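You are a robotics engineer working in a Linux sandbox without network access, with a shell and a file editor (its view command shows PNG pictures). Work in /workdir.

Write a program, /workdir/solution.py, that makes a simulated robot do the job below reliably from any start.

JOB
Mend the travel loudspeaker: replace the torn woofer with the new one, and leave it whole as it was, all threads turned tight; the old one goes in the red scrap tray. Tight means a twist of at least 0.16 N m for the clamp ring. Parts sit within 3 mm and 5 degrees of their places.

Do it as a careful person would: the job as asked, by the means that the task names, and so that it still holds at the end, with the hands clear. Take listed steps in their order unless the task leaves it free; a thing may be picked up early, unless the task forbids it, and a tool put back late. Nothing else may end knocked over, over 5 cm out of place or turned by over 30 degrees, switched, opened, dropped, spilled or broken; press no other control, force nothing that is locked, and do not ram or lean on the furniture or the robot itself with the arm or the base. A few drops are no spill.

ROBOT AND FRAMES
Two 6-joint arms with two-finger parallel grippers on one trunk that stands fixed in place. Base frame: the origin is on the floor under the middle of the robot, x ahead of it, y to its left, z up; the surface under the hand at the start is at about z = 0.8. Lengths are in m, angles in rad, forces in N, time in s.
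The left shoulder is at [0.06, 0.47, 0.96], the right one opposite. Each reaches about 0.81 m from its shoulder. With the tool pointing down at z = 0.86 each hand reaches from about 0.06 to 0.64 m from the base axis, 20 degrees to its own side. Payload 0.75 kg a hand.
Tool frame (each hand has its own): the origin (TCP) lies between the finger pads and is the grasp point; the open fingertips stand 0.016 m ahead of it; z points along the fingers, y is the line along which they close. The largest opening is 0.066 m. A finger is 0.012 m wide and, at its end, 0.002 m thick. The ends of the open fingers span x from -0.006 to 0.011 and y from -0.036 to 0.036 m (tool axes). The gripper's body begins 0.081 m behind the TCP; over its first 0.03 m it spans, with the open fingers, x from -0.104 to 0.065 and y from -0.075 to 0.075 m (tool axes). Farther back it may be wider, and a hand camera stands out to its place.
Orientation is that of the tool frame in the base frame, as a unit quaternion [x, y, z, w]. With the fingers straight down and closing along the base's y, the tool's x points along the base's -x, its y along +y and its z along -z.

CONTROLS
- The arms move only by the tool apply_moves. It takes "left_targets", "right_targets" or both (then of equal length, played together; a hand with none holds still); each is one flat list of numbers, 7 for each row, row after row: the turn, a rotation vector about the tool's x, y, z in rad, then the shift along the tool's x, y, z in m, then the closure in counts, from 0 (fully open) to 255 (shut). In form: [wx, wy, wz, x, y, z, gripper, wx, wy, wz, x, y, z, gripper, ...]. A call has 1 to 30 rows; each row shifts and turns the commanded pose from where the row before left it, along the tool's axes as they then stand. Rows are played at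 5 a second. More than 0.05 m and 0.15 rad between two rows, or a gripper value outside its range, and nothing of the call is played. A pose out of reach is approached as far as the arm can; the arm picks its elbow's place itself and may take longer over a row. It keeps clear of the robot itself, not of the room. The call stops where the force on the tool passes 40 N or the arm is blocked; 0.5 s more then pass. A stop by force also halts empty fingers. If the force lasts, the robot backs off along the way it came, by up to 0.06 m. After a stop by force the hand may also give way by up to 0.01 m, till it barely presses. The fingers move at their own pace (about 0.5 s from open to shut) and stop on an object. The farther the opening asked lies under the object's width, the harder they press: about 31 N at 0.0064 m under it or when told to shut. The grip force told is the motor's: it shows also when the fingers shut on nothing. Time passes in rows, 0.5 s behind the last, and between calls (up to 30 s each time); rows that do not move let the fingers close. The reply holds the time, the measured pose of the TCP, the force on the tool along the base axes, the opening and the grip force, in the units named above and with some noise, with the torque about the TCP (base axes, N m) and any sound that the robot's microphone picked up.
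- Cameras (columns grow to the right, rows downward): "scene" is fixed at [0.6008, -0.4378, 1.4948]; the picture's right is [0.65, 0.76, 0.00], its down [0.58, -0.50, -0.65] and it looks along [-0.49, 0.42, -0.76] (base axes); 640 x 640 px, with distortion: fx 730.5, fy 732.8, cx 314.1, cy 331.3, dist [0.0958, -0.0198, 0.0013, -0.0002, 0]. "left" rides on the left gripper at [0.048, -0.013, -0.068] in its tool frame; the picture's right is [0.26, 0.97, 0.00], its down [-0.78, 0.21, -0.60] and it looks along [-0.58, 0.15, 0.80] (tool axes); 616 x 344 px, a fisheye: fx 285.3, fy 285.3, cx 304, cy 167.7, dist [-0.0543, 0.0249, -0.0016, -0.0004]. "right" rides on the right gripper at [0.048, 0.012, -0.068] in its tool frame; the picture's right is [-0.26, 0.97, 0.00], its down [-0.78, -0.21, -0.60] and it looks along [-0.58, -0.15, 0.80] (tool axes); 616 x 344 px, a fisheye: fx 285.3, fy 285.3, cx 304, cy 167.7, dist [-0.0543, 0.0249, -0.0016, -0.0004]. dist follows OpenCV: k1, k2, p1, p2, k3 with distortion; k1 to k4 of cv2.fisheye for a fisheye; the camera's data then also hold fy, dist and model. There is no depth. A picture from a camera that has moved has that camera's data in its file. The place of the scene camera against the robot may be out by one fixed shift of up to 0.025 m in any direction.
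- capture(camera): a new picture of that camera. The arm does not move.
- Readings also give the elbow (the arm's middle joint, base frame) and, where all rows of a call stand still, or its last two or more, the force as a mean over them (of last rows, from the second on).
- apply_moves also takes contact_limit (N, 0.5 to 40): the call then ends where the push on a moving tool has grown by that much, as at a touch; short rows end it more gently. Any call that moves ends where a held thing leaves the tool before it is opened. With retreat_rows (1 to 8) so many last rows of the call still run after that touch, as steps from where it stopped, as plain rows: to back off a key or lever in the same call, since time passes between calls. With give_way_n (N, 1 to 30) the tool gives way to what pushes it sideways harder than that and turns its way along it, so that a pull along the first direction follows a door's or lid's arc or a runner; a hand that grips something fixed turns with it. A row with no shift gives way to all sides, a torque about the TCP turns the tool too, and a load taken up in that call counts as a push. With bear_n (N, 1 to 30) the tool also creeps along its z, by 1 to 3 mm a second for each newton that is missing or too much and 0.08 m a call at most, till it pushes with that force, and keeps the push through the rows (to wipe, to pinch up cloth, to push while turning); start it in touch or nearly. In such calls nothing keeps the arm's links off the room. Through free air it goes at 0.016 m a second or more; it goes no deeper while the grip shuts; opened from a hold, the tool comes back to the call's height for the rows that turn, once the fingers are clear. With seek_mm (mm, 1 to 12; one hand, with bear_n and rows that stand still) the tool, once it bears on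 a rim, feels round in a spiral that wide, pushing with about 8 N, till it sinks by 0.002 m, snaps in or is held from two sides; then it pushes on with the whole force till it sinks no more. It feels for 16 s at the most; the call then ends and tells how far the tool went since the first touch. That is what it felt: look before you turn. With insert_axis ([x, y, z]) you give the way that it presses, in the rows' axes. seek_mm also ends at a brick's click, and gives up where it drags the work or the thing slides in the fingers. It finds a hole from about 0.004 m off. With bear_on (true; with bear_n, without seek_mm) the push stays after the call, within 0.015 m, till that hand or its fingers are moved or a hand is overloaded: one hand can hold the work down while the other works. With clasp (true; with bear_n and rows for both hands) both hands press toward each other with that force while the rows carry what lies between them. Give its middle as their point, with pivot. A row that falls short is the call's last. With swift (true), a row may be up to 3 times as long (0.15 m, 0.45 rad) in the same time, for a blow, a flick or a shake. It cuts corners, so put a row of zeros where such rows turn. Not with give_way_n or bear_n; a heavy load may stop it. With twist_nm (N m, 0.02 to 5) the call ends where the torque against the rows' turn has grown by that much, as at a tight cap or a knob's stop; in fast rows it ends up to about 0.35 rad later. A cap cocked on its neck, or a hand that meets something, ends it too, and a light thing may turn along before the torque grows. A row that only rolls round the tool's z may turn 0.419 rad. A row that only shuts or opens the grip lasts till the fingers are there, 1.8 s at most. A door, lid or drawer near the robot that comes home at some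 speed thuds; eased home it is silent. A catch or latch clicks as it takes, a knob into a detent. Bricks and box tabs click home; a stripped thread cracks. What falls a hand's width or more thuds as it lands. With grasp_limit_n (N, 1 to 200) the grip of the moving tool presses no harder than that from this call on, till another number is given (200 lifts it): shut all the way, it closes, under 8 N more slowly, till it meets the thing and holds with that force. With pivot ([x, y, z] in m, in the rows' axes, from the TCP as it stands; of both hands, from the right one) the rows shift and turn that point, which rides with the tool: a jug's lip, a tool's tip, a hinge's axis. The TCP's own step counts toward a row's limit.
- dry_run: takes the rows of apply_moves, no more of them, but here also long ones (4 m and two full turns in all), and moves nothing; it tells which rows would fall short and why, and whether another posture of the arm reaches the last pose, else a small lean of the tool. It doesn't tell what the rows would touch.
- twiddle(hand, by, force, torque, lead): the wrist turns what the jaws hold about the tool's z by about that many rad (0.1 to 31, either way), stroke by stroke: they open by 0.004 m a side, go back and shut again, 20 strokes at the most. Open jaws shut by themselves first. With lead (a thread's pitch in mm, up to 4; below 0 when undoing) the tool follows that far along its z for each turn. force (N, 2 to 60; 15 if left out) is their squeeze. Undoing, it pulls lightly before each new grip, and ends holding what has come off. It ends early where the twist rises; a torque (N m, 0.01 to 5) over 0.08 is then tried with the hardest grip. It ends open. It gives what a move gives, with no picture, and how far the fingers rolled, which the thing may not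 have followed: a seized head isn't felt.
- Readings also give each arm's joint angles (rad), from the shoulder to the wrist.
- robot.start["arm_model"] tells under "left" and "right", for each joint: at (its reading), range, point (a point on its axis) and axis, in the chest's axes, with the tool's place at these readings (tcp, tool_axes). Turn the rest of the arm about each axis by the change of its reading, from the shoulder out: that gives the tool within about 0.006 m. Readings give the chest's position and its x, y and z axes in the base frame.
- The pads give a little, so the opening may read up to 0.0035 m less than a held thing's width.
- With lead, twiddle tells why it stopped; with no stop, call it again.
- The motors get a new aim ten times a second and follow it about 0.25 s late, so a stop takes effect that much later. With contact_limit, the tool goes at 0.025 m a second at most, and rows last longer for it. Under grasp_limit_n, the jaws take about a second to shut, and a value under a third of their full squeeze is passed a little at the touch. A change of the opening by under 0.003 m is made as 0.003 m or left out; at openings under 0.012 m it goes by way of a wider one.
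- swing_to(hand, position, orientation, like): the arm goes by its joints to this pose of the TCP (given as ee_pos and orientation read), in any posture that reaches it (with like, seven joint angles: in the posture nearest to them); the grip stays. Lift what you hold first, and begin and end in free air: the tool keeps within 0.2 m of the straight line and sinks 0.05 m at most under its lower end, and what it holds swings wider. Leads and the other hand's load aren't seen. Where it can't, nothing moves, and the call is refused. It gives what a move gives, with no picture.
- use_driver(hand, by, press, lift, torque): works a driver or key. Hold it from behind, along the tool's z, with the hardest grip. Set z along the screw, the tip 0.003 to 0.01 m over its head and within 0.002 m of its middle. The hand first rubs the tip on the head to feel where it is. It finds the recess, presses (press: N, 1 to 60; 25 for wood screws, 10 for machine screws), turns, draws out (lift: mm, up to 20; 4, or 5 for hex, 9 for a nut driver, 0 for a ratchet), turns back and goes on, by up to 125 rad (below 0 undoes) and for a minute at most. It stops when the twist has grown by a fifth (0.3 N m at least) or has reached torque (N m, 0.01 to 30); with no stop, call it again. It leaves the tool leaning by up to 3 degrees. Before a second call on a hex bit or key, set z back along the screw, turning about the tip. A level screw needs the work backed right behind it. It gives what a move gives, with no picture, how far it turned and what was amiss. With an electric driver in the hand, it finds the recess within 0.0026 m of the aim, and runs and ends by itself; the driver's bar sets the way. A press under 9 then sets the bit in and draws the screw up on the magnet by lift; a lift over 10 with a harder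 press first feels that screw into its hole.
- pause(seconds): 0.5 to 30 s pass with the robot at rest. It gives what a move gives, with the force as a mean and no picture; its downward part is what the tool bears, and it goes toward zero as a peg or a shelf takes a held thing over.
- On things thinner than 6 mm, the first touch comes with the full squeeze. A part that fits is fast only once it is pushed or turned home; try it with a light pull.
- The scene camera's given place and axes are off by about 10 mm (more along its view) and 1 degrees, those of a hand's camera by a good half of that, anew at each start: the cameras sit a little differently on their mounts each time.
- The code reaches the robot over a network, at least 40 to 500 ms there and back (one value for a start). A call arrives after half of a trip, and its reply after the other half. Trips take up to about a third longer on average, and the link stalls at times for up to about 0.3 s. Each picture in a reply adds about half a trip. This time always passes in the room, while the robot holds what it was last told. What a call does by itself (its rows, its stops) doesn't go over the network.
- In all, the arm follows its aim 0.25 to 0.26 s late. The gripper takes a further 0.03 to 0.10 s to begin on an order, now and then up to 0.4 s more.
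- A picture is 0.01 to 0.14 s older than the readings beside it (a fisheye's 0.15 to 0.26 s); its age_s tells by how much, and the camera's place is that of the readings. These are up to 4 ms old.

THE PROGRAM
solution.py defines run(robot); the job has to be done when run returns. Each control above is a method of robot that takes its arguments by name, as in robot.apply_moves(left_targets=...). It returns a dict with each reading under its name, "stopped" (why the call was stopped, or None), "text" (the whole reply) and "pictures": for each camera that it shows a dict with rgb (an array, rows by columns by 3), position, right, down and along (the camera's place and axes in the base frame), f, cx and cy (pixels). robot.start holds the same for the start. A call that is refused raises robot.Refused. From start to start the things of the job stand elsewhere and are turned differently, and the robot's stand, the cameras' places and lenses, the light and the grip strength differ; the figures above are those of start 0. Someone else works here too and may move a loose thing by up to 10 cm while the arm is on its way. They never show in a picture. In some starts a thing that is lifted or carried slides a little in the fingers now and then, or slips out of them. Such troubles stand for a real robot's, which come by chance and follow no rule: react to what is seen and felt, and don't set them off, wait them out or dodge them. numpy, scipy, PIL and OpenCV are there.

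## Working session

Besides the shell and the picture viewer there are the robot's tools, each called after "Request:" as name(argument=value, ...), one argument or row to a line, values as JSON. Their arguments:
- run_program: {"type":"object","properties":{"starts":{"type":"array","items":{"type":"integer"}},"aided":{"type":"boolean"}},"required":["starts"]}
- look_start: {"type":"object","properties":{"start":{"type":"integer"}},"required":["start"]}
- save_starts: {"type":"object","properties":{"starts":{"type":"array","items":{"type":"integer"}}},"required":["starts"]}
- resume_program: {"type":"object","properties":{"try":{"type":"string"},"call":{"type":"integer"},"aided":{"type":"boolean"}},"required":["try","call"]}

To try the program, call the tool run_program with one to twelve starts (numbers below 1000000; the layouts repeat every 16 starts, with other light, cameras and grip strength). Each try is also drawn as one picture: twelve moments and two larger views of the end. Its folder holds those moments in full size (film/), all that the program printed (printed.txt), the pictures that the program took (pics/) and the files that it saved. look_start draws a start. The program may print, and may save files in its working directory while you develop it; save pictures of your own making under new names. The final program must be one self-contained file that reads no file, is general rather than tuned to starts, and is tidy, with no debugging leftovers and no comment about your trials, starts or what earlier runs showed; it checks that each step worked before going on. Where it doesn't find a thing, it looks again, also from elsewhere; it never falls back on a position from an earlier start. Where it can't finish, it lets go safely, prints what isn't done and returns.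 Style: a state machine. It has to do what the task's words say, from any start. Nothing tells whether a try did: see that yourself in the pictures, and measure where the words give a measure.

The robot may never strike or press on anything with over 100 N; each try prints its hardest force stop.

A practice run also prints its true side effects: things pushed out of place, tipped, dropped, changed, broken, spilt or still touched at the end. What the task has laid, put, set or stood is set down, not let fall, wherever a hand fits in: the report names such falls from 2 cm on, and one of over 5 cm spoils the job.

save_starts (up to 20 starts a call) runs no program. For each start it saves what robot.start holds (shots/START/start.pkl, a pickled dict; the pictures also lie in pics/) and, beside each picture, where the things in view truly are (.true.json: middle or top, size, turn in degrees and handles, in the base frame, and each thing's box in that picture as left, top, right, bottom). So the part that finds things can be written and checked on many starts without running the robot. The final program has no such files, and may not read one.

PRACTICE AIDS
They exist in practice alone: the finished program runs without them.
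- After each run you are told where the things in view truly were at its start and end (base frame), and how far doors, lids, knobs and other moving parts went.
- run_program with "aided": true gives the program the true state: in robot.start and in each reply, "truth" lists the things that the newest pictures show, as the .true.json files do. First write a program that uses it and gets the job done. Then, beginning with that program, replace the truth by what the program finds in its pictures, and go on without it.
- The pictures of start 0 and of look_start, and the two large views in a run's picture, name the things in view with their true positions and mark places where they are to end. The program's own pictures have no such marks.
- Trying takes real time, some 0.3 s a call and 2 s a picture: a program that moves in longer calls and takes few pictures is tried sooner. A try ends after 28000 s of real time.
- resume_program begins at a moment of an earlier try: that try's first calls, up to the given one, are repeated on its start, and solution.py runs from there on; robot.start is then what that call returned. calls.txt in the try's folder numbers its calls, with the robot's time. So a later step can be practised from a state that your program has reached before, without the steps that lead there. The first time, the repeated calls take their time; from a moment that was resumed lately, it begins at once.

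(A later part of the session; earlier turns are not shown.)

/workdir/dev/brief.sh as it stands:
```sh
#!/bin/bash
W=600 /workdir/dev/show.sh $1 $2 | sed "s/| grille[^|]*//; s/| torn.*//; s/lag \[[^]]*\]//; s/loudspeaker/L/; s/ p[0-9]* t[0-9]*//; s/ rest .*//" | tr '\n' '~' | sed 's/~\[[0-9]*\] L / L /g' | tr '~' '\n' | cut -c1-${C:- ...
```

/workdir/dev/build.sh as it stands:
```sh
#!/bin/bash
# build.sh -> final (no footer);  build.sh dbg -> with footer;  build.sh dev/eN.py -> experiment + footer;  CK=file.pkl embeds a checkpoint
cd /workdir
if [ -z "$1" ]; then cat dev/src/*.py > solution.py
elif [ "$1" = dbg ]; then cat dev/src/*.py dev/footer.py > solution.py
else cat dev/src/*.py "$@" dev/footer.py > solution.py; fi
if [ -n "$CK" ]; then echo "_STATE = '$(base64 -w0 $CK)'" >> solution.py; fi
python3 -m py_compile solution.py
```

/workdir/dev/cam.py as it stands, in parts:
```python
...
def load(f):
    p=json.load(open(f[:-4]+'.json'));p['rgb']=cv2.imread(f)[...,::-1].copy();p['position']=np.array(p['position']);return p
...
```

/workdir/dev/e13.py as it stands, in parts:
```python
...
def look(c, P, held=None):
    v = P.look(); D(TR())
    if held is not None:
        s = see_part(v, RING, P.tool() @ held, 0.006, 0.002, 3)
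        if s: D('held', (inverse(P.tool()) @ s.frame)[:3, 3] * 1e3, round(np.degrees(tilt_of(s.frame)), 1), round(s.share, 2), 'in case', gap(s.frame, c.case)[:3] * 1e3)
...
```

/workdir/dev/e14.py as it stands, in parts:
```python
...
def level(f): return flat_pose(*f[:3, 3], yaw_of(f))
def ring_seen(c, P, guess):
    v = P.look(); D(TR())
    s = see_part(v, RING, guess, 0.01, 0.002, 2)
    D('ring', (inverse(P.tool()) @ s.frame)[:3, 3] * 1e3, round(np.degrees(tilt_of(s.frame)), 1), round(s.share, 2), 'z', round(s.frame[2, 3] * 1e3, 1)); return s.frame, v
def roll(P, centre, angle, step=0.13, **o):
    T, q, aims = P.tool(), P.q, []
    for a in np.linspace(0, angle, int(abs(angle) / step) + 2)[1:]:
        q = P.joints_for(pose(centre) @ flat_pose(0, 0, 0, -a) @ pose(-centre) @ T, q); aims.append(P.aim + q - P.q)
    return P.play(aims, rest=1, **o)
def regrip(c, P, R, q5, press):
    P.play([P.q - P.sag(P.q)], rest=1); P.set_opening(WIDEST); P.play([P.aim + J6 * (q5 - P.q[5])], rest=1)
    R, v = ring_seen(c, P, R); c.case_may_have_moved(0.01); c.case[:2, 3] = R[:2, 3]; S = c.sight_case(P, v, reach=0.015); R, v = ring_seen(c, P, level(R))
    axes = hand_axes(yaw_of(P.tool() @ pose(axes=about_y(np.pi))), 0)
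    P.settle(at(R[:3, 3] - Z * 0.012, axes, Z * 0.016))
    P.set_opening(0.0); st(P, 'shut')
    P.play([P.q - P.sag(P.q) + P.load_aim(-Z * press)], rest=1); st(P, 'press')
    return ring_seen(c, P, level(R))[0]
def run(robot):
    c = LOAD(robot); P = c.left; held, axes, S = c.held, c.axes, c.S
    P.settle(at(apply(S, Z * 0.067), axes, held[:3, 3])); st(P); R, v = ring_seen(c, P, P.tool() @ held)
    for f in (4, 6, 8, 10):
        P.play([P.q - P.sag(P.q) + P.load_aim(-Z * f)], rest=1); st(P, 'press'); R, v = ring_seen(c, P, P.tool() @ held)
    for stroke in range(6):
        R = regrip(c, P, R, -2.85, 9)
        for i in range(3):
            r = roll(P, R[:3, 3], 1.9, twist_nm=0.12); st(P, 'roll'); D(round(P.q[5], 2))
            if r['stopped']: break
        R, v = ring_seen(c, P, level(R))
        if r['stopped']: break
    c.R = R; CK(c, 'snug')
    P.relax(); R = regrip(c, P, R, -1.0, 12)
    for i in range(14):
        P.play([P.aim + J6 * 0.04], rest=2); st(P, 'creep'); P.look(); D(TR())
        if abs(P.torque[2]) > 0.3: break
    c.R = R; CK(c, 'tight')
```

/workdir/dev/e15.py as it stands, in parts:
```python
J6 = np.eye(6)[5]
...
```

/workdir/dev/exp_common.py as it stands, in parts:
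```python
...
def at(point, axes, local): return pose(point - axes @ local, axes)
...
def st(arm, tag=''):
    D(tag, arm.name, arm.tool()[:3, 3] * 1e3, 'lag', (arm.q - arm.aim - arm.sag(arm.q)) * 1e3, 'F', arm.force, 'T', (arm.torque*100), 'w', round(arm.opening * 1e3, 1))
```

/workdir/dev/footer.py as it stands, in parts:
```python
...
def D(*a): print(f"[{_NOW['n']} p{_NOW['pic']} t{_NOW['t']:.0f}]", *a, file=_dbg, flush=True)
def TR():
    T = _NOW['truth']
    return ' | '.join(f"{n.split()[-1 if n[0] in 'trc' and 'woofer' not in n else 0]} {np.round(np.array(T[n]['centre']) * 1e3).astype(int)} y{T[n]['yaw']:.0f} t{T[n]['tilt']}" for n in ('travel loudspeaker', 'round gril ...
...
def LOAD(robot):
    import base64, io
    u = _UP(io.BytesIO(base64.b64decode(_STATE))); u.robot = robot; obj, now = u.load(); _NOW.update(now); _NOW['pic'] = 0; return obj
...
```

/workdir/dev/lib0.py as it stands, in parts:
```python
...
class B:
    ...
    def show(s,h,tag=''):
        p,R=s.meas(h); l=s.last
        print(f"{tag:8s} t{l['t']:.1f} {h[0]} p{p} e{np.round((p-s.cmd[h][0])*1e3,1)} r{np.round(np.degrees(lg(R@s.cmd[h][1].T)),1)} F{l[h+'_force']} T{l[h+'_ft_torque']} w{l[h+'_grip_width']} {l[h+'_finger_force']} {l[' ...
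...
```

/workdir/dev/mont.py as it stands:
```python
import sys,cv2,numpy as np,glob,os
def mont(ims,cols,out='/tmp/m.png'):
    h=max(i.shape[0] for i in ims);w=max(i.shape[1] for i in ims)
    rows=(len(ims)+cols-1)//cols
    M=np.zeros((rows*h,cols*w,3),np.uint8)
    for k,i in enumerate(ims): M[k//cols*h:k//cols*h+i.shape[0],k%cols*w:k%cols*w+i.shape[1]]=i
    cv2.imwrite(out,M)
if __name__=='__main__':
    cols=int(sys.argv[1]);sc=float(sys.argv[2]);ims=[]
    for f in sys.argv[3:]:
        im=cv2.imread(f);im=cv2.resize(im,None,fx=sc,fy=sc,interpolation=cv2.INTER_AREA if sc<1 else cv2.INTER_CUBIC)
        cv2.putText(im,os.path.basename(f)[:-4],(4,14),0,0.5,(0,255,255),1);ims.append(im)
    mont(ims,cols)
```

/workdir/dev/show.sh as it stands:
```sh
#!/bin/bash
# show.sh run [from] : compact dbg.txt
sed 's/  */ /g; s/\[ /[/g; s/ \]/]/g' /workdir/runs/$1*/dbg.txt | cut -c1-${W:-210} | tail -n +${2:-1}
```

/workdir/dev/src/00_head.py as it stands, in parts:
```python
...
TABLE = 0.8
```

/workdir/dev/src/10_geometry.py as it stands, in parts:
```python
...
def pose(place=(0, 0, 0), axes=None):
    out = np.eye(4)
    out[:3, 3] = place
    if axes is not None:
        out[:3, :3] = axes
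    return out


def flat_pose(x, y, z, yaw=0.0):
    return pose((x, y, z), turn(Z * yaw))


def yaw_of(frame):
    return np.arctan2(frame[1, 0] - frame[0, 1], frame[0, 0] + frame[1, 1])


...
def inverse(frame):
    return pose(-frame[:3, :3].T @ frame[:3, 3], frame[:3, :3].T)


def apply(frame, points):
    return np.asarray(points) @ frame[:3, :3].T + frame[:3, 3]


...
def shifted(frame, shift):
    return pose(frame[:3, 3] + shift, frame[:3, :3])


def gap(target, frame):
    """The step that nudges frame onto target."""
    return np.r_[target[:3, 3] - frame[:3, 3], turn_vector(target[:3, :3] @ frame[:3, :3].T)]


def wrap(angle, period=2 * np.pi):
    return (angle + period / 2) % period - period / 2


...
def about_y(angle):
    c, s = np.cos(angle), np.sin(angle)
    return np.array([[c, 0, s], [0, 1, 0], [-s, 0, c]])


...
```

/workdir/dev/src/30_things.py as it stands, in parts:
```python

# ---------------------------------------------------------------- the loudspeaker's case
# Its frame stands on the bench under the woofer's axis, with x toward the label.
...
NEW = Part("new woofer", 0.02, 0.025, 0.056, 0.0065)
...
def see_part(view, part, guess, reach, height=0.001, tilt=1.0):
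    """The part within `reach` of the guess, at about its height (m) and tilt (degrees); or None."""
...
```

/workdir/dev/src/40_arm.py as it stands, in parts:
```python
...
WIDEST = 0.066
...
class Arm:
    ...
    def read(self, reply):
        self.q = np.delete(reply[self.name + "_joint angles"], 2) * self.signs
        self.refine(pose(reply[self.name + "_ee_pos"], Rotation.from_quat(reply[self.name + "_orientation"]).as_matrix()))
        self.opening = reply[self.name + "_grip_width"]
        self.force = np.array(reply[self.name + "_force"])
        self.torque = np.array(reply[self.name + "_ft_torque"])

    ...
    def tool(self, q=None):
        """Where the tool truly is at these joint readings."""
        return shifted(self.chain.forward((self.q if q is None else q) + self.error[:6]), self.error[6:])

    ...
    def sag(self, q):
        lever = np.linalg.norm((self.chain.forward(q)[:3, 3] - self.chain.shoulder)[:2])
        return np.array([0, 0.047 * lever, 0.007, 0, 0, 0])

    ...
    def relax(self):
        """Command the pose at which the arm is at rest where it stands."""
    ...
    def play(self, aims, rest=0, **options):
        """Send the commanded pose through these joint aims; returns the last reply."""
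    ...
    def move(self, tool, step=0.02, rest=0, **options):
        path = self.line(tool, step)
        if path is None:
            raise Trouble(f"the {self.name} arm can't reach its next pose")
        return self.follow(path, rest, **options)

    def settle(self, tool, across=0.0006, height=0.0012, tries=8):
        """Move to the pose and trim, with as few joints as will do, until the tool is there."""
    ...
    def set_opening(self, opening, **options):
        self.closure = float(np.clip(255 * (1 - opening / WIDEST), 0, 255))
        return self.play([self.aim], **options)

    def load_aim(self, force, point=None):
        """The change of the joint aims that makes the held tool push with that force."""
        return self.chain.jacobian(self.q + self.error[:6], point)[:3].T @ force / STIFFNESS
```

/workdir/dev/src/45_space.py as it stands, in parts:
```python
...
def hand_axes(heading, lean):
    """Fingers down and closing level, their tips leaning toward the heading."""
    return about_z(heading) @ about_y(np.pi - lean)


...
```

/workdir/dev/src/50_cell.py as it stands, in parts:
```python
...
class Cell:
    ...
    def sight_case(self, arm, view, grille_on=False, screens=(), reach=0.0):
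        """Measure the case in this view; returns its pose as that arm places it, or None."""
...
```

```bash
cd /workdir; W=260 dev/show.sh 017 | sed 's/| grille[^|]*//; s/| torn[^|]*//; s/ rest .*//; s/loudspeaker/L/' | grep -v learn | awk '{ if ($0==p) next; p=$0; print}' | head -84; python3 dev/mont.py 3 0.75 $(ls runs/017_start12/pics/*_left.png | tail -3)
```

```text
[306 p0 t410] settle left 5 True [-0.3 0.4 -0.3 -0. -0.5 -0.]
[306 p0 t410] left [341.4 16.3 869.5] lag [0.2 -0.6 2.1 -5.2 3.2 1.9] F [0.7 -0.2 -0.1] T [3. 11. -2.] w 49.5
[307 p1 t410] L [352 -11 824] y-76 t0 | ring [343 19 859] y100 t1 | new [344 18 843] y156 t0
[307 p1 t410] ring [2.6 -0.1 2.9] 0.4 0.91 z 866.3
[308 p1 t411] open left [342.2 16. 869.2] lag [0. -0.2 2.3 -2.1 -0.7 1.] F [1.7 -3.7 -0.1] T [6. 6. 2.] w 55.5
[309 p2 t411] L [354 -13 824] y-75 t0 | ring [346 17 856] y92 t0 | new [345 17 843] y-171 t0
[309 p2 t411] ring [5.8 -2.7 4.7] 0.7 0.9 z 864.7
[313 p3 t415] L [354 -13 824] y-75 t0 | ring [346 17 856] y92 t0 | new [345 17 843] y-171 t0
[313 p3 t415] ring [5.8 -2. 5.] 0.7 0.97 z 863.3
[314 p4 t415] L [354 -13 824] y-75 t0 | ring [346 17 856] y92 t0 | new [345 17 843] y-171 t0
[314 p4 t415] ring [5.7 -2. 5.2] 0.6 0.96 z 863.3
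[318 p4 t419] settle left 4 True [0.3 0. 0.8 -0.3 -0.3 -0.1]
[319 p4 t421] shut left [344.7 13. 867.6] lag [-0.4 -1.6 -2.6 1.1 -2.5 -1.7] F [2.2 -1.5 2.9] T [13. 9. 2.] w 50.3
[320 p4 t422] press left [344.9 13. 867.7] lag [0.8 -33.9 -4.2 -1.1 -3.9 1.1] F [-0.2 -0.1 16.6] T [14. 17. 4.] w 50.3
[321 p5 t422] L [354 -13 824] y-75 t0 | ring [346 17 856] y92 t0 | new [345 17 843] y-171 t0
[321 p5 t422] ring [1.4 -0.1 4.3] 0.5 0.91 z 863.2
[322 p5 t426] roll left [346.2 12. 867.] lag [-0.4 -34.6 -0.7 1. -5. -5.1] F [-4.1 4.1 7.1] T [-21. -17. 6.] w 50.3
[322 p5 t426] -0.94
[323 p5 t430] roll left [344.8 11. 866.6] lag [1. -29.3 -9.4 0.2 -0.6 -6.9] F [3.4 -4. 14.5] T [6. 15. 4.] w 50.3
[323 p5 t430] 0.95
[324 p5 t434] roll left [344.2 12.9 866.] lag [2.1 -28.9 -7.7 0.2 -6.7 -4.] F [5.5 -5.2 12.3] T [-3. 15. 3.] w 50.3
[324 p5 t434] 2.85
[325 p6 t434] L [353 -13 824] y-75 t0 | ring [346 17 854] y126 t0 | new [345 17 843] y-171 t0
[325 p6 t434] ring [1.5 -0. 4.1] 0.3 0.85 z 862.0
[329 p7 t440] L [353 -13 824] y-75 t0 | ring [346 17 854] y126 t0 | new [345 17 843] y-171 t0
[329 p7 t440] ring [2.2 -2.2 5.3] 0.8 0.99 z 861.7
[330 p8 t440] L [353 -13 824] y-75 t0 | ring [346 17 854] y126 t0 | new [345 17 843] y-171 t0
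[330 p8 t440] ring [2.2 -2.3 5.3] 0.7 0.97 z 861.8
[335 p8 t446] settle left 5 True [0.2 -0.5 -0.6 -0.5 -0.6 -0.2]
[336 p8 t448] shut left [344.5 12. 865.3] lag [-0.4 -0.8 7.4 0.1 -5.5 -2.] F [0.4 0. 0.6] T [9. -5. 3.] w 49.1
[337 p8 t449] press left [344.7 12.1 865.2] lag [0.9 -34.2 -3.3 -1. -4.8 2.8] F [1.9 -3.1 15.6] T [24. 6. -2.] w 49.1
[338 p9 t449] L [353 -13 824] y-75 t0 | ring [345 17 854] y126 t0 | new [345 17 843] y-171 t0
[338 p9 t449] ring [0.3 -0.2 3.2] 0.6 0.86 z 861.8
[339 p9 t453] roll left [345.1 12.2 864.8] lag [0.8 -34.2 -2.1 -1.5 -4.5 -7.7] F [-1.7 3.3 6.1] T [-13. -11. 1.] w 49.1
[339 p9 t453] -0.94
[340 p9 t457] roll left [344.7 11.9 864.] lag [1.7 -30.8 -5.5 -1.5 -5.7 -8.9] F [1.4 0.1 5.9] T [-8. 0. 7.] w 49.1
[340 p9 t457] 0.94
[341 p9 t461] roll left [344.1 12.1 863.5] lag [-0. -28.3 -8.1 3.6 -7.3 -7.1] F [5.6 -5.3 11.7] T [-8. 11. 3.] w 49.1
[341 p9 t461] 2.84
[342 p10 t461] L [353 -13 824] y-75 t0 | ring [345 17 853] y160 t0 | new [345 17 843] y-171 t0
[342 p10 t461] ring [0.5 -0.2 2.9] 0.5 0.91 z 860.4
[346 p11 t468] L [353 -13 824] y-75 t0 | ring [345 17 853] y160 t0 | new [345 17 843] y-171 t0
[346 p11 t468] ring [2.3 -2.5 1.9] 0.8 0.97 z 860.4
[347 p12 t468] L [353 -13 824] y-75 t0 | ring [345 17 853] y160 t0 | new [345 17 843] y-171 t0
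[347 p12 t468] ring [2.1 -3.4 1.9] 0.9 0.98 z 860.5
[353 p12 t475] settle left 6 True [0.3 -0.2 -0.6 -0.4 -0.3 0.2]
[354 p12 t476] shut left [343.8 13.7 864.2] lag [-4.3 0.9 10.2 -0.7 -3.7 -7.8] F [1.4 -1.7 0.4] T [11. 7. -1.] w 49.3
[355 p12 t477] press left [343.9 13.9 864.2] lag [-0.6 -33.6 -4.5 2.6 -2.4 -1.2] F [3.1 -2.1 8.4] T [-4. -4. 1.] w 49.3
[356 p13 t477] L [352 -12 824] y-75 t0 | ring [344 18 853] y160 t0 | new [344 18 843] y-171 t0
[356 p13 t477] ring [1. 0.1 3.5] 0.9 0.87 z 860.6
[357 p13 t481] roll left [344.4 13.2 863.5] lag [-0.3 -37.4 4.8 0.7 -10. -7.1] F [-0.5 0.5 6.] T [1. -10. 6.] w 49.4
[357 p13 t481] -0.94
[358 p13 t485] roll left [343.2 12.8 863.1] lag [-0.2 -34.8 1.1 3.2 -10.9 -13.1] F [1.9 -1.3 7.2] T [2. 16. 5.] w 49.3
[358 p13 t485] 0.95
[359 p13 t489] roll left [342.8 14.4 862.3] lag [1.2 -31.2 -2.3 1.2 -9.7 -3.2] F [5. -4.7 8.6] T [4. 1. 0.] w 49.3
[359 p13 t489] 2.86
[360 p14 t489] L [352 -11 824] y-75 t0 | ring [344 19 851] y-167 t0 | new [343 19 843] y-171 t0
[360 p14 t489] ring [0.8 0.1 3.3] 0.2 0.86 z 859.0
[364 p15 t497] L [352 -11 824] y-75 t0 | ring [344 19 852] y-167 t0 | new [343 19 843] y-171 t0
[364 p15 t497] ring [3.2 -2.4 0.6] 0.7 0.97 z 859.3
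[365 p16 t497] L [352 -11 824] y-75 t0 | ring [344 19 852] y-167 t0 | new [343 19 843] y-171 t0
[365 p16 t497] ring [3.2 -2.3 0.6] 0.7 0.97 z 859.3
[368 p16 t500] settle left 3 True [-0.2 0.4 0. -0.3 0.1 -0.]
[369 p16 t502] shut left [342.9 14.1 862.7] lag [0.2 0.7 0.3 -0.6 2.8 0.4] F [0. 0.2 -0.4] T [-4. -1. -4.] w 50.1
[370 p16 t503] press left [343.1 14.2 862.7] lag [0.9 -34.1 -3.6 -1.3 -4.2 1.2] F [-1.5 2.5 8.7] T [0. -2. -2.] w 50.1
[371 p17 t503] L [352 -11 824] y-75 t0 | ring [344 19 851] y-167 t0 | new [343 19 843] y-171 t0
[371 p17 t503] ring [0.8 -0. 3.4] 0.5 0.87 z 859.2
[372 p17 t506] >> apply_moves ['stopped in row 13 (left hand): the torque grew by the amount asked; the commanded pose is now the measured one']
[372 p17 t506] roll left [344.2 14.6 862.4] lag [0. -24.9 -7. 0. 0. 0.] F [0. 1.4 0.] T [18. -3. -5.] w 50.1
[372 p17 t506] -1.36
[373 p18 t506] L [353 -10 824] y-73 t0 | ring [344 20 851] y109 t0 | new [344 20 843] y-169 t0
[373 p18 t506] ring [0.8 -0. 3.5] 1.0 0.82 z 858.7
[378 p19 t511] L [353 -10 824] y-73 t0 | ring [344 20 851] y109 t0 | new [344 20 843] y-169 t0
[378 p19 t511] Traceback (most recent call last):
 File "solution.py", line 1145, in run
 try: _run(_Proxy(robot))
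 ~~~~^^^^^^^^^^^^^^^
 File "solution.py", line 1086, in run
 P.relax(); R = regrip(c, P, R, -1.0, 12)
 ~~~~~~^^^^^^^^^^^^^^^^^^^
 File "solution.py", line 1068, in regrip
 R, v = ring_seen(c, P, R); c.case_may_have_moved(0.01); c.case[:2, 3] = R[:2, 3]; S = c.sight_case(P, v, reach=0.015); R, v = ring_seen(c, P, level(R))
 ~~~~~~~~~^^^^^^^^^
 File "solution.py", line 1060, in ring_seen
```

View /tmp/m.png

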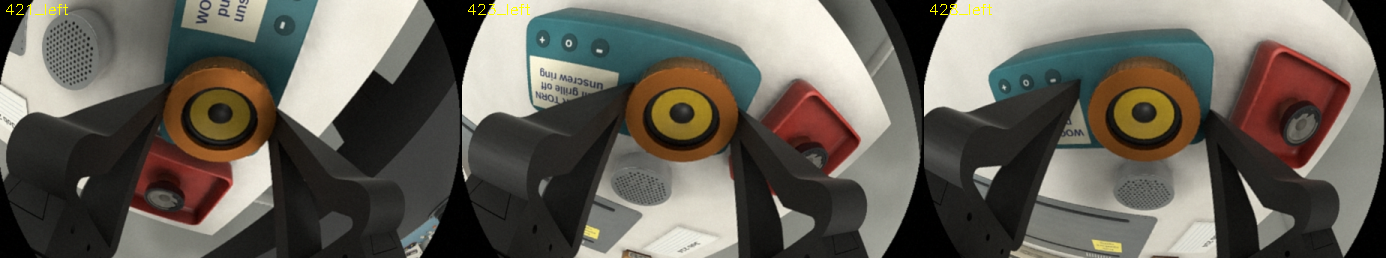

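```bash
cd /workdir
python3 - <<'EOF'
s=open('/workdir/dev/e14.py').read()
s=s[:s.index('def run(')]
s=s.replace("v = P.look(); D(TR())\n","v = P.look()\n").replace("    D('ring', (inverse","    if 0: D('ring', (inverse").replace("1)); return s.frame, v","1))\n    return (s.frame if s else guess), v").replace("st(P, 'shut')","pass").replace("; st(P, 'press')","")
open('/workdir/dev/ring_common.py','w').write(s)
EOF
cat > dev/e16.py <<'EOF'
def run(robot):
    c = LOAD(robot); P = c.left; held, axes, S = c.held, c.axes, c.S
    P.settle(at(apply(S, Z * 0.067), axes, held[:3, 3])); R, v = ring_seen(c, P, P.tool() @ held); D('A', TR())
    P.set_opening(0.056); R, v = ring_seen(c, P, R); D('B', TR())
    for mode, off, h in CYCLES:
        R = regrip(c, P, R, -2.0, 7); roll(P, R[:3, 3], -0.7); R, v = ring_seen(c, P, level(R)); T = P.tool(); D('0', mode, off, h, TR(), 'z', round(R[2, 3] * 1e3, 1))
        P.move(shifted(T, Z * 0.006), rest=1)
        P.settle(shifted(T, Z * h + X * off), 0.0005, 0.0006); R2, v = ring_seen(c, P, shifted(R, Z * h)); D('A', gap(R2, R) * _U, TR())
        if mode == 'drop':
            P.set_opening(0.056)
        else:
            for f in (4, 8):
                r = P.play([P.q - P.sag(P.q) + P.load_aim(-Z * f)], rest=1)
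        R, v = ring_seen(c, P, R); D('B', TR())
        if abs(_NOW['truth']['clamp ring']['centre'][2] - 0.856) > 0.003: break
CYCLES = [('drop', 0, 0.003), ('drop', 0, 0.005), ('drop', 0.0015, 0.003), ('hold', 0, 0.003), ('hold', 0, 0.003), ('hold', 0, 0.003), ('hold', 0.001, 0.003), ('hold', 0.001, 0.003), ('hold', 0.002, 0.003)]
EOF
CK=runs/014_start12/ck_0301_ring_over.pkl dev/build.sh dev/exp_common.py dev/ring_common.py dev/e16.py
```

```text
(no output)
```

Request:
resume_program(
  try="runs/014_start12",
  call=301,
  aided=true,
)

```text
start 12: the program ran to its end; ended at 606 s after 222 calls; force stops 0; side effects: none; picture: runs/018_start12/film.png
truly, at the start (base frame, m): travel loudspeaker middle [0.349, -0.016, 0.824], turned -83.0 degrees; new woofer middle [0.248, 0.019, 0.812], turned 157.0 degrees; clamp ring middle [0.345, 0.015, 0.851], turned -83.0 degrees; round grille middle [0.345, 0.015, 0.852], turned -83.0 degrees; torn woofer middle [0.345, 0.015, 0.843], turned -83.0 degrees; red scrap tray top [0.34, 0.14, 0.804], turned -87.0 degrees; scrap tray middle [0.34, 0.14, 0.812], turned -87.0 degrees; index card middle [0.59, 0.165, 0.801], turned 0.0 degrees; rubber stamp middle [0.695, 0.135, 0.833], turned -90.0 degrees; fault note middle [0.66, 0.02, 0.802], turned -82.0 degrees; bottom cover middle [0.651, -0.1, 0.802], turned -88.0 degrees; ink pad middle [0.75, 0.195, 0.805], turned -90.0 degrees
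truly, at the end (base frame, m): travel loudspeaker middle [0.373, -0.069, 0.824], turned -75.0 degrees; new woofer middle [0.365, -0.039, 0.843], turned 133.0 degrees; clamp ring middle [0.365, -0.039, 0.856], turned 103.0 degrees; round grille middle [0.452, 0.042, 0.81], turned -83.0 degrees; torn woofer middle [0.34, 0.144, 0.816], turned -77.0 degrees; red scrap tray top [0.34, 0.14, 0.804], turned -87.0 degrees; scrap tray middle [0.34, 0.14, 0.812], turned -87.0 degrees; index card middle [0.59, 0.165, 0.801], turned 0.0 degrees; bottom cover middle [0.651, -0.1, 0.802], turned -88.0 degrees; screw tray middle [0.6, -0.405, 0.804], turned -90.0 degrees; battery link middle [0.624, -0.439, 0.804], turned -82.0 degrees; board screw middle [0.614, -0.378, 0.805], turned -50.0 degrees; board screw middle [0.614, -0.359, 0.805], turned -90.0 degrees; board screw middle [0.63, -0.382, 0.805], turned 30.0 degrees; board screw middle [0.63, -0.363, 0.805], turned -10.0 degrees; right-channel speaker middle [0.702, -0.392, 0.805], turned -90.0 degrees
```

```bash
cd /workdir; W=260 dev/show.sh 018 | sed 's/| grille[^|]*//; s/| torn[^|]*//; s/ rest .*//; s/loudspeaker/L/; s/ p[0-9]* t[0-9]*//' | grep -v "learn\|settle"
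```

```text
[311] A L [352 -11 824] y-76 t0 | ring [343 19 859] y100 t1 | new [344 18 843] y156 t0
[313] B L [373 -67 824] y-74 t0 | ring [365 -37 856] y104 t0 | new [364 -37 843] y133 t0
[328] 0 drop 0 0.003 L [373 -67 824] y-74 t0 | ring [365 -37 856] y104 t0 | new [364 -37 843] y133 t0 z 866.6
[333] A [0. 0. 3. 0. 0. 0.] L [373 -67 824] y-74 t0 | ring [365 -37 856] y104 t0 | new [364 -37 843] y133 t0
[335] B L [373 -67 824] y-74 t0 | ring [365 -37 856] y104 t0 | new [364 -37 843] y133 t0
[351] 0 drop 0 0.005 L [373 -67 824] y-74 t0 | ring [365 -37 856] y104 t0 | new [364 -37 843] y133 t0 z 866.6
[359] A [0. 0. 5. 0. 0. 0.] L [373 -67 824] y-74 t0 | ring [365 -37 856] y104 t0 | new [364 -37 843] y133 t0
[361] B L [373 -67 824] y-74 t0 | ring [365 -37 856] y104 t0 | new [364 -37 843] y133 t0
[373] 0 drop 0.0015 0.003 L [373 -67 824] y-74 t0 | ring [365 -37 856] y104 t0 | new [364 -37 843] y133 t0 z 866.6
[378] A [0. 0. 3. 0. 0. 0.] L [373 -67 824] y-74 t0 | ring [365 -37 856] y104 t0 | new [364 -37 843] y133 t0
[380] B L [373 -67 824] y-74 t0 | ring [365 -37 856] y104 t0 | new [364 -37 843] y133 t0
[399] 0 hold 0 0.003 L [373 -67 824] y-74 t0 | ring [365 -37 856] y104 t0 | new [364 -37 843] y133 t0 z 866.6
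[405] A [0. 0. 3. 0. 0. 0.] L [373 -67 824] y-74 t0 | ring [365 -37 856] y104 t0 | new [364 -37 843] y133 t0
[408] B L [373 -67 824] y-74 t0 | ring [365 -37 856] y104 t0 | new [364 -37 843] y133 t0
[420] 0 hold 0 0.003 L [373 -69 824] y-75 t0 | ring [365 -39 856] y103 t0 | new [365 -39 843] y133 t0 z 866.6
[424] A [0. 0. 3. 0. 0. 0.] L [373 -69 824] y-75 t0 | ring [365 -39 856] y103 t0 | new [365 -39 843] y133 t0
[427] B L [373 -69 824] y-75 t0 | ring [365 -39 856] y103 t0 | new [365 -39 843] y133 t0
[443] 0 hold 0 0.003 L [373 -69 824] y-75 t0 | ring [365 -39 856] y103 t0 | new [365 -39 843] y133 t0 z 866.6
[448] A [0. 0. 3. 0. 0. 0.] L [373 -69 824] y-75 t0 | ring [365 -39 856] y103 t0 | new [365 -39 843] y133 t0
[451] B L [373 -69 824] y-75 t0 | ring [365 -39 856] y103 t0 | new [365 -39 843] y133 t0
[468] 0 hold 0.001 0.003 L [373 -69 824] y-75 t0 | ring [365 -39 856] y103 t0 | new [365 -39 843] y133 t0 z 866.6
[472] A [0. 0. 3. 0. 0. 0.] L [373 -69 824] y-75 t0 | ring [365 -39 856] y103 t0 | new [365 -39 843] y133 t0
[475] B L [373 -69 824] y-75 t0 | ring [365 -39 856] y103 t0 | new [365 -39 843] y133 t0
[487] 0 hold 0.001 0.003 L [373 -69 824] y-75 t0 | ring [365 -39 856] y103 t0 | new [365 -39 843] y133 t0 z 866.6
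[492] A [0. 0. 3. 0. 0. 0.] L [373 -69 824] y-75 t0 | ring [365 -39 856] y103 t0 | new [365 -39 843] y133 t0
[495] B L [373 -69 824] y-75 t0 | ring [365 -39 856] y103 t0 | new [365 -39 843] y133 t0
[509] 0 hold 0.002 0.003 L [373 -69 824] y-75 t0 | ring [365 -39 856] y103 t0 | new [365 -39 843] y133 t0 z 866.6
[520] A [0. 0. 3. 0. 0. 0.] L [373 -69 824] y-75 t0 | ring [365 -39 856] y103 t0 | new [365 -39 843] y133 t0
[523] B L [373 -69 824] y-75 t0 | ring [365 -39 856] y103 t0 | new [365 -39 843] y133 t0
```

```bash
cd /workdir
cat > dev/e16.py <<'EOF'
def refind(c, P):
    P.look(); t = _NOW['truth']['clamp ring']['centre']
    if abs(t[2] - 0.856) > 0.003: return None
    g = pose([t[0] - 0.001, t[1] - 0.004, 0.864])
    if np.linalg.norm(gap(g, P.tool())[:2]) > 0.012:
        P.set_opening(WIDEST); P.relax(); P.move(shifted(P.tool(), Z * 0.03)); P.move(at(g[:3, 3] + Z * 0.015, c.axes, Z * 0.016), rest=1)
    t = _NOW['truth']['travel loudspeaker']; c.case = flat_pose(*g[:2, 3], TABLE, np.radians(t['yaw'] - 1.3))
    return level(ring_seen(c, P, g)[0])
def run(robot):
    c = LOAD(robot); P = c.left; held, axes, S = c.held, c.axes, c.S
    P.settle(at(apply(S, Z * 0.067) + FIRST, axes, held[:3, 3])); R, v = ring_seen(c, P, P.tool() @ held); D('A', TR())
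    s = see_part(v, NEW, S @ pose(Z * 0.057), 0.004, 0.0005, 0.5); D('cone', s and (gap(R, s.frame) * _U, s.share))
    P.set_opening(0.056); R = refind(c, P); D('B', TR())
    for mode, off, h in CYCLES:
        if R is None: break
        R = regrip(c, P, R, -2.0, 7); roll(P, R[:3, 3], -0.7); R, v = ring_seen(c, P, level(R)); T = P.tool(); D('0', mode, off, h, TR(), 'z', round(R[2, 3] * 1e3, 1))
        P.move(shifted(T, Z * 0.006), rest=1)
        P.settle(shifted(T, Z * h + X * off), 0.0005, 0.0006); R2, v = ring_seen(c, P, shifted(R, Z * h)); D('A', gap(R2, R) * _U, TR())
        if mode == 'drop':
            P.set_opening(0.056)
        else:
            for f in (4, 8):
                r = P.play([P.q - P.sag(P.q) + P.load_aim(-Z * f)], rest=1)
        R = refind(c, P); D('B', TR())
FIRST = np.array([0.001, -0.001, 0])
CYCLES = [('drop', 0, 0.003), ('drop', 0, 0.003), ('drop', 0, 0.005), ('drop', 0.0015, 0.003), ('hold', 0, 0.003), ('hold', 0, 0.003), ('hold', 0, 0.003), ('hold', 0.001, 0.003), ('hold', 0.001, 0.003), ('hold', 0.002, 0.003)]
EOF
CK=runs/014_start12/ck_0301_ring_over.pkl dev/build.sh dev/exp_common.py dev/ring_common.py dev/e16.py
cat > dev/rb.sh <<'EOF'
#!/bin/bash
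W=300 /workdir/dev/show.sh $1 $2 | sed 's/| grille[^|]*//; s/| torn[^|]*//; s/ rest .*//; s/loudspeaker/L/; s/ p[0-9]* t[0-9]*//' | grep -v "learn\|settle"
EOF
chmod +x dev/rb.sh
```

```text
(no output)
```

Request:
resume_program(
  try="runs/014_start12",
  call=301,
  aided=true,
)

```text
start 12: the program ran to its end; ended at 621 s after 246 calls; force stops 0; side effects: ts scrap was pushed out of place; ts ring is still touched; picture: runs/019_start12/film.png
truly, at the start (base frame, m): travel loudspeaker middle [0.349, -0.016, 0.824], turned -83.0 degrees; new woofer middle [0.248, 0.019, 0.812], turned 157.0 degrees; clamp ring middle [0.345, 0.015, 0.851], turned -83.0 degrees; round grille middle [0.345, 0.015, 0.852], turned -83.0 degrees; torn woofer middle [0.345, 0.015, 0.843], turned -83.0 degrees; red scrap tray top [0.34, 0.14, 0.804], turned -87.0 degrees; scrap tray middle [0.34, 0.14, 0.812], turned -87.0 degrees; index card middle [0.59, 0.165, 0.801], turned 0.0 degrees; rubber stamp middle [0.695, 0.135, 0.833], turned -90.0 degrees; fault note middle [0.66, 0.02, 0.802], turned -82.0 degrees; bottom cover middle [0.651, -0.1, 0.802], turned -88.0 degrees; ink pad middle [0.75, 0.195, 0.805], turned -90.0 degrees
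truly, at the end (base frame, m): travel loudspeaker middle [0.346, 0.062, 0.824], turned 66.0 degrees; new woofer middle [0.334, 0.034, 0.843], turned -50.0 degrees; clamp ring middle [0.333, 0.034, 0.856], turned 164.0 degrees; round grille middle [0.467, 0.067, 0.81], turned -98.0 degrees; torn woofer middle [0.289, 0.183, 0.816], turned -88.0 degrees; red scrap tray top [0.287, 0.182, 0.804], turned -97.0 degrees; scrap tray middle [0.287, 0.182, 0.812], turned -97.0 degrees; index card middle [0.59, 0.165, 0.801], turned 0.0 degrees; screw tray middle [0.6, -0.405, 0.804], turned -90.0 degrees; bottom cover middle [0.651, -0.1, 0.802], turned -88.0 degrees; battery link middle [0.624, -0.439, 0.804], turned -82.0 degrees; board screw middle [0.614, -0.378, 0.805], turned -50.0 degrees; board screw middle [0.614, -0.359, 0.805], turned -90.0 degrees; board screw middle [0.63, -0.382, 0.805], turned 30.0 degrees; board screw middle [0.63, -0.363, 0.805], turned -10.0 degrees; right-channel speaker middle [0.702, -0.392, 0.805], turned -90.0 degrees
```

```bash
cd /workdir; dev/rb.sh 019
```

```text
[306] A L [352 -11 824] y-76 t0 | ring [343 17 859] y100 t1 | new [344 18 843] y156 t0
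[306] cone (array([-0.8, -0. , 10.2, -0.4, 0.6, 79.3]), np.float64(0.625))
[309] B L [353 -10 824] y-77 t0 | ring [346 20 856] y96 t0 | new [346 20 843] y152 t0
[325] 0 drop 0 0.003 L [353 -10 824] y-77 t0 | ring [346 20 856] y136 t0 | new [346 20 843] y151 t0 z 863.1
[332] A [0.3 1.4 6.2 1.2 6.5 -4.4] L [352 -8 824] y-77 t0 | ring [346 22 862] y149 t7 | new [344 22 843] y150 t0
[335] B L [352 -8 824] y-76 t0 | ring [345 22 856] y150 t0 | new [345 23 843] y150 t0
[347] 0 drop 0 0.003 L [368 3 824] y-41 t0 | ring [345 24 856] y-172 t0 | new [345 24 843] y-174 t0 z 863.0
[351] A [-0.7 1.3 3.2 -0. 0.1 0.] L [368 6 824] y-40 t0 | ring [344 25 859] y-172 t0 | new [344 26 843] y-173 t0
[354] B L [368 6 824] y-40 t0 | ring [344 26 856] y-172 t0 | new [344 26 843] y-173 t0
[365] 0 drop 0 0.005 L [368 6 824] y-40 t0 | ring [344 25 856] y-133 t0 | new [344 26 843] y-173 t0 z 863.1
[371] A [-0.3 1. 5. -0.4 -0.2 -0.7] L [367 6 824] y-40 t0 | ring [344 27 860] y-132 t0 | new [344 26 843] y-173 t0
[374] B L [367 6 824] y-40 t0 | ring [344 26 856] y-133 t0 | new [344 26 843] y-173 t0
[385] 0 drop 0.0015 0.003 L [374 24 824] y-3 t0 | ring [343 25 856] y-95 t0 | new [343 25 843] y-135 t0 z 863.2
[394] A [0. 0. 3. 0. 0. 0.] L [375 26 824] y-3 t0 | ring [344 26 862] y-93 t2 | new [344 28 843] y-129 t0
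[397] B L [375 26 824] y-3 t0 | ring [344 28 856] y-93 t0 | new [344 28 843] y-129 t0
[414] 0 hold 0 0.003 L [375 27 824] y-3 t0 | ring [344 28 856] y-55 t0 | new [344 28 843] y-129 t0 z 863.5
[420] A [-0.2 0.6 3.2 0. 0. -0.] L [375 27 824] y-3 t0 | ring [344 29 859] y-55 t0 | new [344 28 843] y-129 t0
[424] B L [375 29 824] y-2 t0 | ring [343 30 856] y-57 t1 | new [344 29 843] y-128 t0
[437] 0 hold 0 0.003 L [374 29 824] y-2 t0 | ring [343 30 856] y-18 t1 | new [343 30 843] y-129 t0 z 863.6
[448] A [-1.1 -0.2 3. -1.9 -0. -2.5] L [373 31 824] y-2 t0 | ring [342 29 859] y-13 t2 | new [342 31 843] y-129 t0
[452] B L [373 28 824] y-5 t0 | ring [342 31 857] y-3 t3 | new [342 31 843] y-132 t0
[467] 0 hold 0 0.003 L [366 45 824] y32 t0 | ring [340 28 856] y35 t0 | new [340 29 843] y-95 t0 z 863.4
[472] A [-0.5 0.8 2.7 -0.3 -0.2 -0.2] L [365 46 824] y32 t0 | ring [340 29 858] y34 t0 | new [339 30 843] y-95 t0
[476] B L [365 46 824] y32 t0 | ring [339 30 856] y34 t0 | new [339 30 843] y-95 t0
[489] 0 hold 0.001 0.003 L [365 46 824] y32 t0 | ring [339 30 856] y74 t0 | new [339 30 843] y-95 t0 z 862.6
[493] A [0.9 0.7 3.1 -0.7 -0. -0.4] L [365 46 824] y32 t0 | ring [340 31 858] y74 t1 | new [339 30 843] y-95 t0
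[497] B L [365 49 824] y32 t0 | ring [339 32 856] y70 t1 | new [339 32 844] y-98 t0
[508] 0 hold 0.001 0.003 L [365 49 824] y32 t0 | ring [338 33 856] y110 t2 | new [339 33 843] y-97 t0 z 863.4
[519] A [-0. 1.6 4.7 2.9 -0.5 0.8] L [364 51 824] y33 t0 | ring [338 35 860] y124 t4 | new [338 34 843] y-81 t0
[523] B L [363 53 824] y34 t0 | ring [337 36 856] y123 t3 | new [338 35 843] y-77 t0
[537] 0 hold 0.002 0.003 L [344 63 824] y71 t0 | ring [334 34 856] y161 t0 | new [334 33 843] y-40 t0 z 862.8
[543] A [1.6 1.5 2.8 -0.2 -0.1 3.9] L [342 65 824] y72 t0 | ring [335 35 858] y161 t0 | new [333 35 843] y-41 t0
[547] B L [346 62 824] y66 t0 | ring [333 34 856] y164 t3 | new [334 34 843] y-50 t0
```

```bash
cd /workdir; python3 - <<'EOF'
import pickle,numpy as np
L,V=pickle.load(open('runs/019_start12/log.pkl','rb'))
n=301
for m,k,r in L:
    n+=1
    if m=='apply_moves':
        rows=np.array(k['left_targets']).reshape(-1,7)
        if abs(rows[:,2].sum()+0.7)<0.05 or (rows[:,5].sum()<-0.01): print(n,np.round(rows[:,:6].sum(0)*1e3,0), r['left_ee_pos'], r['left_force'], r['left_ft_torque'],r['left_grip_width'], r['left_joint angles'][6], r['stopped'])
    if 'heard' in r['text']: print(n,'HEARD',[l for l in r['text'].split('\n') if 'heard' in l])
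EOF
python3 dev/mont.py 3 0.75 $(ls runs/019_start12/pics/*_left.png | sed -n '8,16p')
```

```text
324 [  -2.   -2. -700.    0.    0.   -0.] [0.3481, 0.0261, 0.8669] [-2.2, 1.3, 2.4] [-0.06, -0.11, -0.09] 0.0502 2.698 None
326 [ 19.  43.   4.   2.  -2. -30.] [0.3473, 0.0275, 0.8706] [0.9, -2.2, -2.2] [-0.07, -0.05, -0.02] 0.0502 2.7 None
346 [  -6.   -3. -700.    0.    0.   -0.] [0.3473, 0.0297, 0.8667] [-0.6, 2.0, 7.7] [-0.02, -0.18, -0.48] 0.0501 2.669 None
348 [ 23.  46.  36.   2.  -2. -32.] [0.3466, 0.0309, 0.8668] [0.7, -2.0, -3.8] [-0.16, -0.17, -0.03] 0.0501 2.677 None
364 [   2.   -0. -700.   -0.    0.    0.] [0.3462, 0.0316, 0.864] [3.2, -3.9, 9.4] [0.12, -0.07, -0.05] 0.0491 2.691 None
366 [ 21.  44.   8.   4.  -1. -31.] [0.3459, 0.0322, 0.8691] [3.3, -4.8, -1.7] [-0.1, -0.02, -0.01] 0.0491 2.695 None
384 [   0.   -0. -700.   -0.    1.    0.] [0.3454, 0.0317, 0.8654] [-1.7, 2.2, 5.7] [0.04, -0.18, -0.42] 0.0499 2.67 None
386 [ 20.  44.  35.   4.  -0. -31.] [0.3441, 0.0329, 0.8656] [1.0, -0.5, -4.3] [-0.22, -0.06, -0.09] 0.0499 2.67 None
413 [   1.    4. -700.   -0.    0.    0.] [0.347, 0.0339, 0.8673] [-2.2, 2.8, 9.3] [-0.11, -0.19, -0.05] 0.0494 2.693 None
415 [ 21.  42.   9.   3.  -1. -31.] [0.3457, 0.0355, 0.8713] [-0.6, 0.2, -2.7] [-0.14, -0.02, -0.03] 0.0494 2.695 None
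425 [ 11.  24.  -0.   1.  -1. -14.] [0.3458, 0.0362, 0.8676] [1.1, -1.4, -0.8] [-0.02, 0.0, 0.0] 0.0491 2.693 None
436 [  -1.    4. -700.   -0.    0.    0.] [0.3454, 0.0356, 0.866] [-1.8, 3.2, 4.4] [0.05, -0.1, -0.03] 0.0501 2.695 None
438 [ 19.  43.   8.   3.  -1. -31.] [0.3446, 0.0371, 0.8691] [-0.2, -0.6, -1.6] [-0.1, -0.06, 0.01] 0.0501 2.697 None
453 [ 14.  26.  -0.   2.  -1. -15.] [0.3449, 0.0372, 0.8656] [-1.3, 1.1, -1.3] [-0.08, -0.09, -0.02] 0.0493 2.695 None
466 [  -3.    1. -700.   -0.    0.   -0.] [0.3426, 0.0342, 0.8656] [-0.2, 0.4, 9.5] [-0.02, -0.03, -0.53] 0.0499 2.676 None
468 [ 22.  44.  45.   5.   1. -31.] [0.3418, 0.0353, 0.8659] [1.1, -3.8, -5.8] [-0.2, -0.02, -0.06] 0.0499 2.676 None
477 [ 18.  32.  -1.   2.  -1. -16.] [0.3412, 0.0361, 0.866] [1.9, -3.8, 0.8] [0.03, 0.03, -0.01] 0.0499 2.676 None
488 [  -2.   -5. -700.   -0.    0.   -0.] [0.3412, 0.0365, 0.8659] [0.1, 1.2, 7.0] [-0.04, 0.03, -0.07] 0.0493 2.69 None
490 [ 19.  45.   7.   3.  -1. -31.] [0.3415, 0.0364, 0.8707] [2.1, -3.5, -2.4] [-0.09, -0.03, -0.02] 0.0493 2.691 None
498 [ 15.  31.  -2.   2.  -2. -16.] [0.3411, 0.0389, 0.8656] [-0.5, 0.8, -4.1] [-0.15, 0.04, 0.01] 0.049 2.686 None
507 [   1.   -0. -700.    0.    0.    0.] [0.3405, 0.0389, 0.8655] [-0.2, 0.7, 5.5] [-0.06, -0.06, -0.02] 0.0501 2.698 None
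509 [ 20.  44.   5.   3.  -1. -31.] [0.3403, 0.0391, 0.8708] [2.8, -3.8, -1.7] [-0.14, -0.07, 0.0] 0.0501 2.7 None
524 [ 14.  27.  -1.   2.  -1. -14.] [0.3397, 0.0416, 0.8635] [0.8, -1.7, 1.3] [0.03, 0.0, -0.03] 0.049 2.702 None
536 [  -2.   -5. -700.    0.    0.   -0.] [0.3361, 0.0398, 0.8653] [-2.4, 2.3, 2.3] [-0.04, -0.23, -0.39] 0.0501 2.674 None
538 [ 19.  45.  38.   4.   2. -30.] [0.3351, 0.041, 0.8659] [0.2, -0.6, -1.8] [-0.1, -0.06, 0.04] 0.0501 2.676 None
```

View /tmp/m.png

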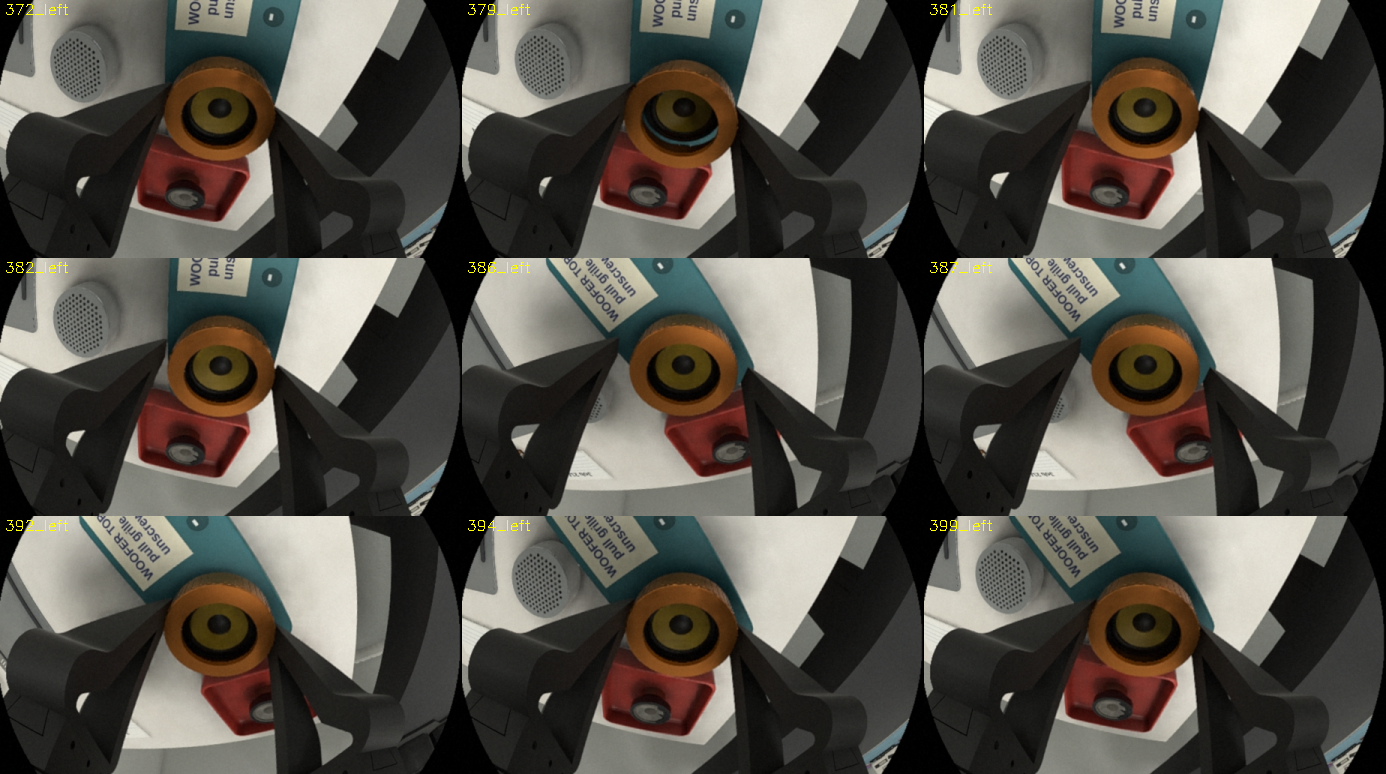

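```bash
cd /workdir
python3 - <<'EOF'
s=open('/workdir/dev/e16.py').read()
s=s[:s.index('def run(')]
open('/workdir/dev/ring_common.py','a').write(s+'''
def rel(): 
    T = _NOW['truth']; return round(np.degrees(wrap(np.radians(T['clamp ring']['yaw'] - T['travel loudspeaker']['yaw']))))
''')
EOF
cat > dev/e17.py <<'EOF'
def seat(c, P, axis, held, mode, off, h):
    axes = hand_axes(yaw_of(P.tool() @ pose(axes=about_y(np.pi))), 0)
    P.settle(at(axis + Z * 0.012, axes, held), 0.001, 0.002); R, v = ring_seen(c, P, pose(axis + Z * 0.012)); held = (inverse(P.tool()) @ R)[:3, 3]
    P.settle(at(axis + Z * h + axes[:, 0] * off, axes, held), 0.0005, 0.0006); R, v = ring_seen(c, P, pose(axis + Z * h)); D('A', mode, 'rel', rel(), (R[:3, 3] - axis) * 1e3, TR())
    if mode == 'drop': P.set_opening(0.056)
    else:
        for f in (4, 8): r = P.play([P.q - P.sag(P.q) + P.load_aim(-Z * f)], rest=1)
    R = refind(c, P); D('B', TR()); return R
def run(robot):
    c = LOAD(robot); P = c.left; held, axes, S = c.held[:3, 3], c.axes, c.S
    axis = apply(S, Z * 0.0635) + np.array([0.0012, -0.0006, 0])
    for mode, want, off, h in CYCLES:
        P.play([P.aim + J6 * wrap(np.radians(rel() - want))], rest=1) if _NOW['truth'].get('clamp ring') else None
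        R = seat(c, P, axis, held, mode, off, h)
        if R is None: break
        R = regrip(c, P, R, 0.0, 8); axis = R[:3, 3]
        r = roll(P, axis, 0.5, step=0.06, twist_nm=0.1); D('cw', P.torque[2], r['stopped'] and 'STOP')
        if r['stopped']: P.relax()
        r = roll(P, axis, -0.9, step=0.06, twist_nm=0.1); D('ccw', P.torque[2], r['stopped'] and 'STOP')
        if r['stopped']: P.relax()
        R, v = ring_seen(c, P, level(R)); axis = R[:3, 3]; T = P.tool(); held = (inverse(T) @ R)[:3, 3]; D('0', 'rel', rel(), TR())
        P.move(shifted(T, Z * 0.012), step=0.002, rest=1); P.move(shifted(T, Z * 0.04), rest=1); R, v = ring_seen(c, P, pose(apply(P.tool(), held))); held = (inverse(P.tool()) @ R)[:3, 3]; D('up', TR())
        axis = axis + np.array([*(np.array(_NOW['truth']['new woofer']['centre'][:2]) - [0.001, 0.004] - axis[:2]), 0]) * (np.linalg.norm(np.array(_NOW['truth']['new woofer']['centre'][:2]) - [0.001, 0.004] - axis[:2]) > 0.003)
        S = c.sight_case(P, v, screens=[(R, 0.027, -0.017, 0.001)]); D('case-axis', S is not None and (apply(S, Z * 0.045) - axis)[:2] * 1e3)
CYCLES = [('drop', 60, 0, 0.003), ('drop', 20, 0, 0.003), ('drop', 0, 0, 0.003), ('drop', 100, 0, 0.003), ('drop', 176, 0, 0.003), ('drop', 176, 0, 0.003)]
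EOF
CK=runs/014_start12/ck_0301_ring_over.pkl dev/build.sh dev/exp_common.py dev/ring_common.py dev/e17.py
```

```text
(no output)
```

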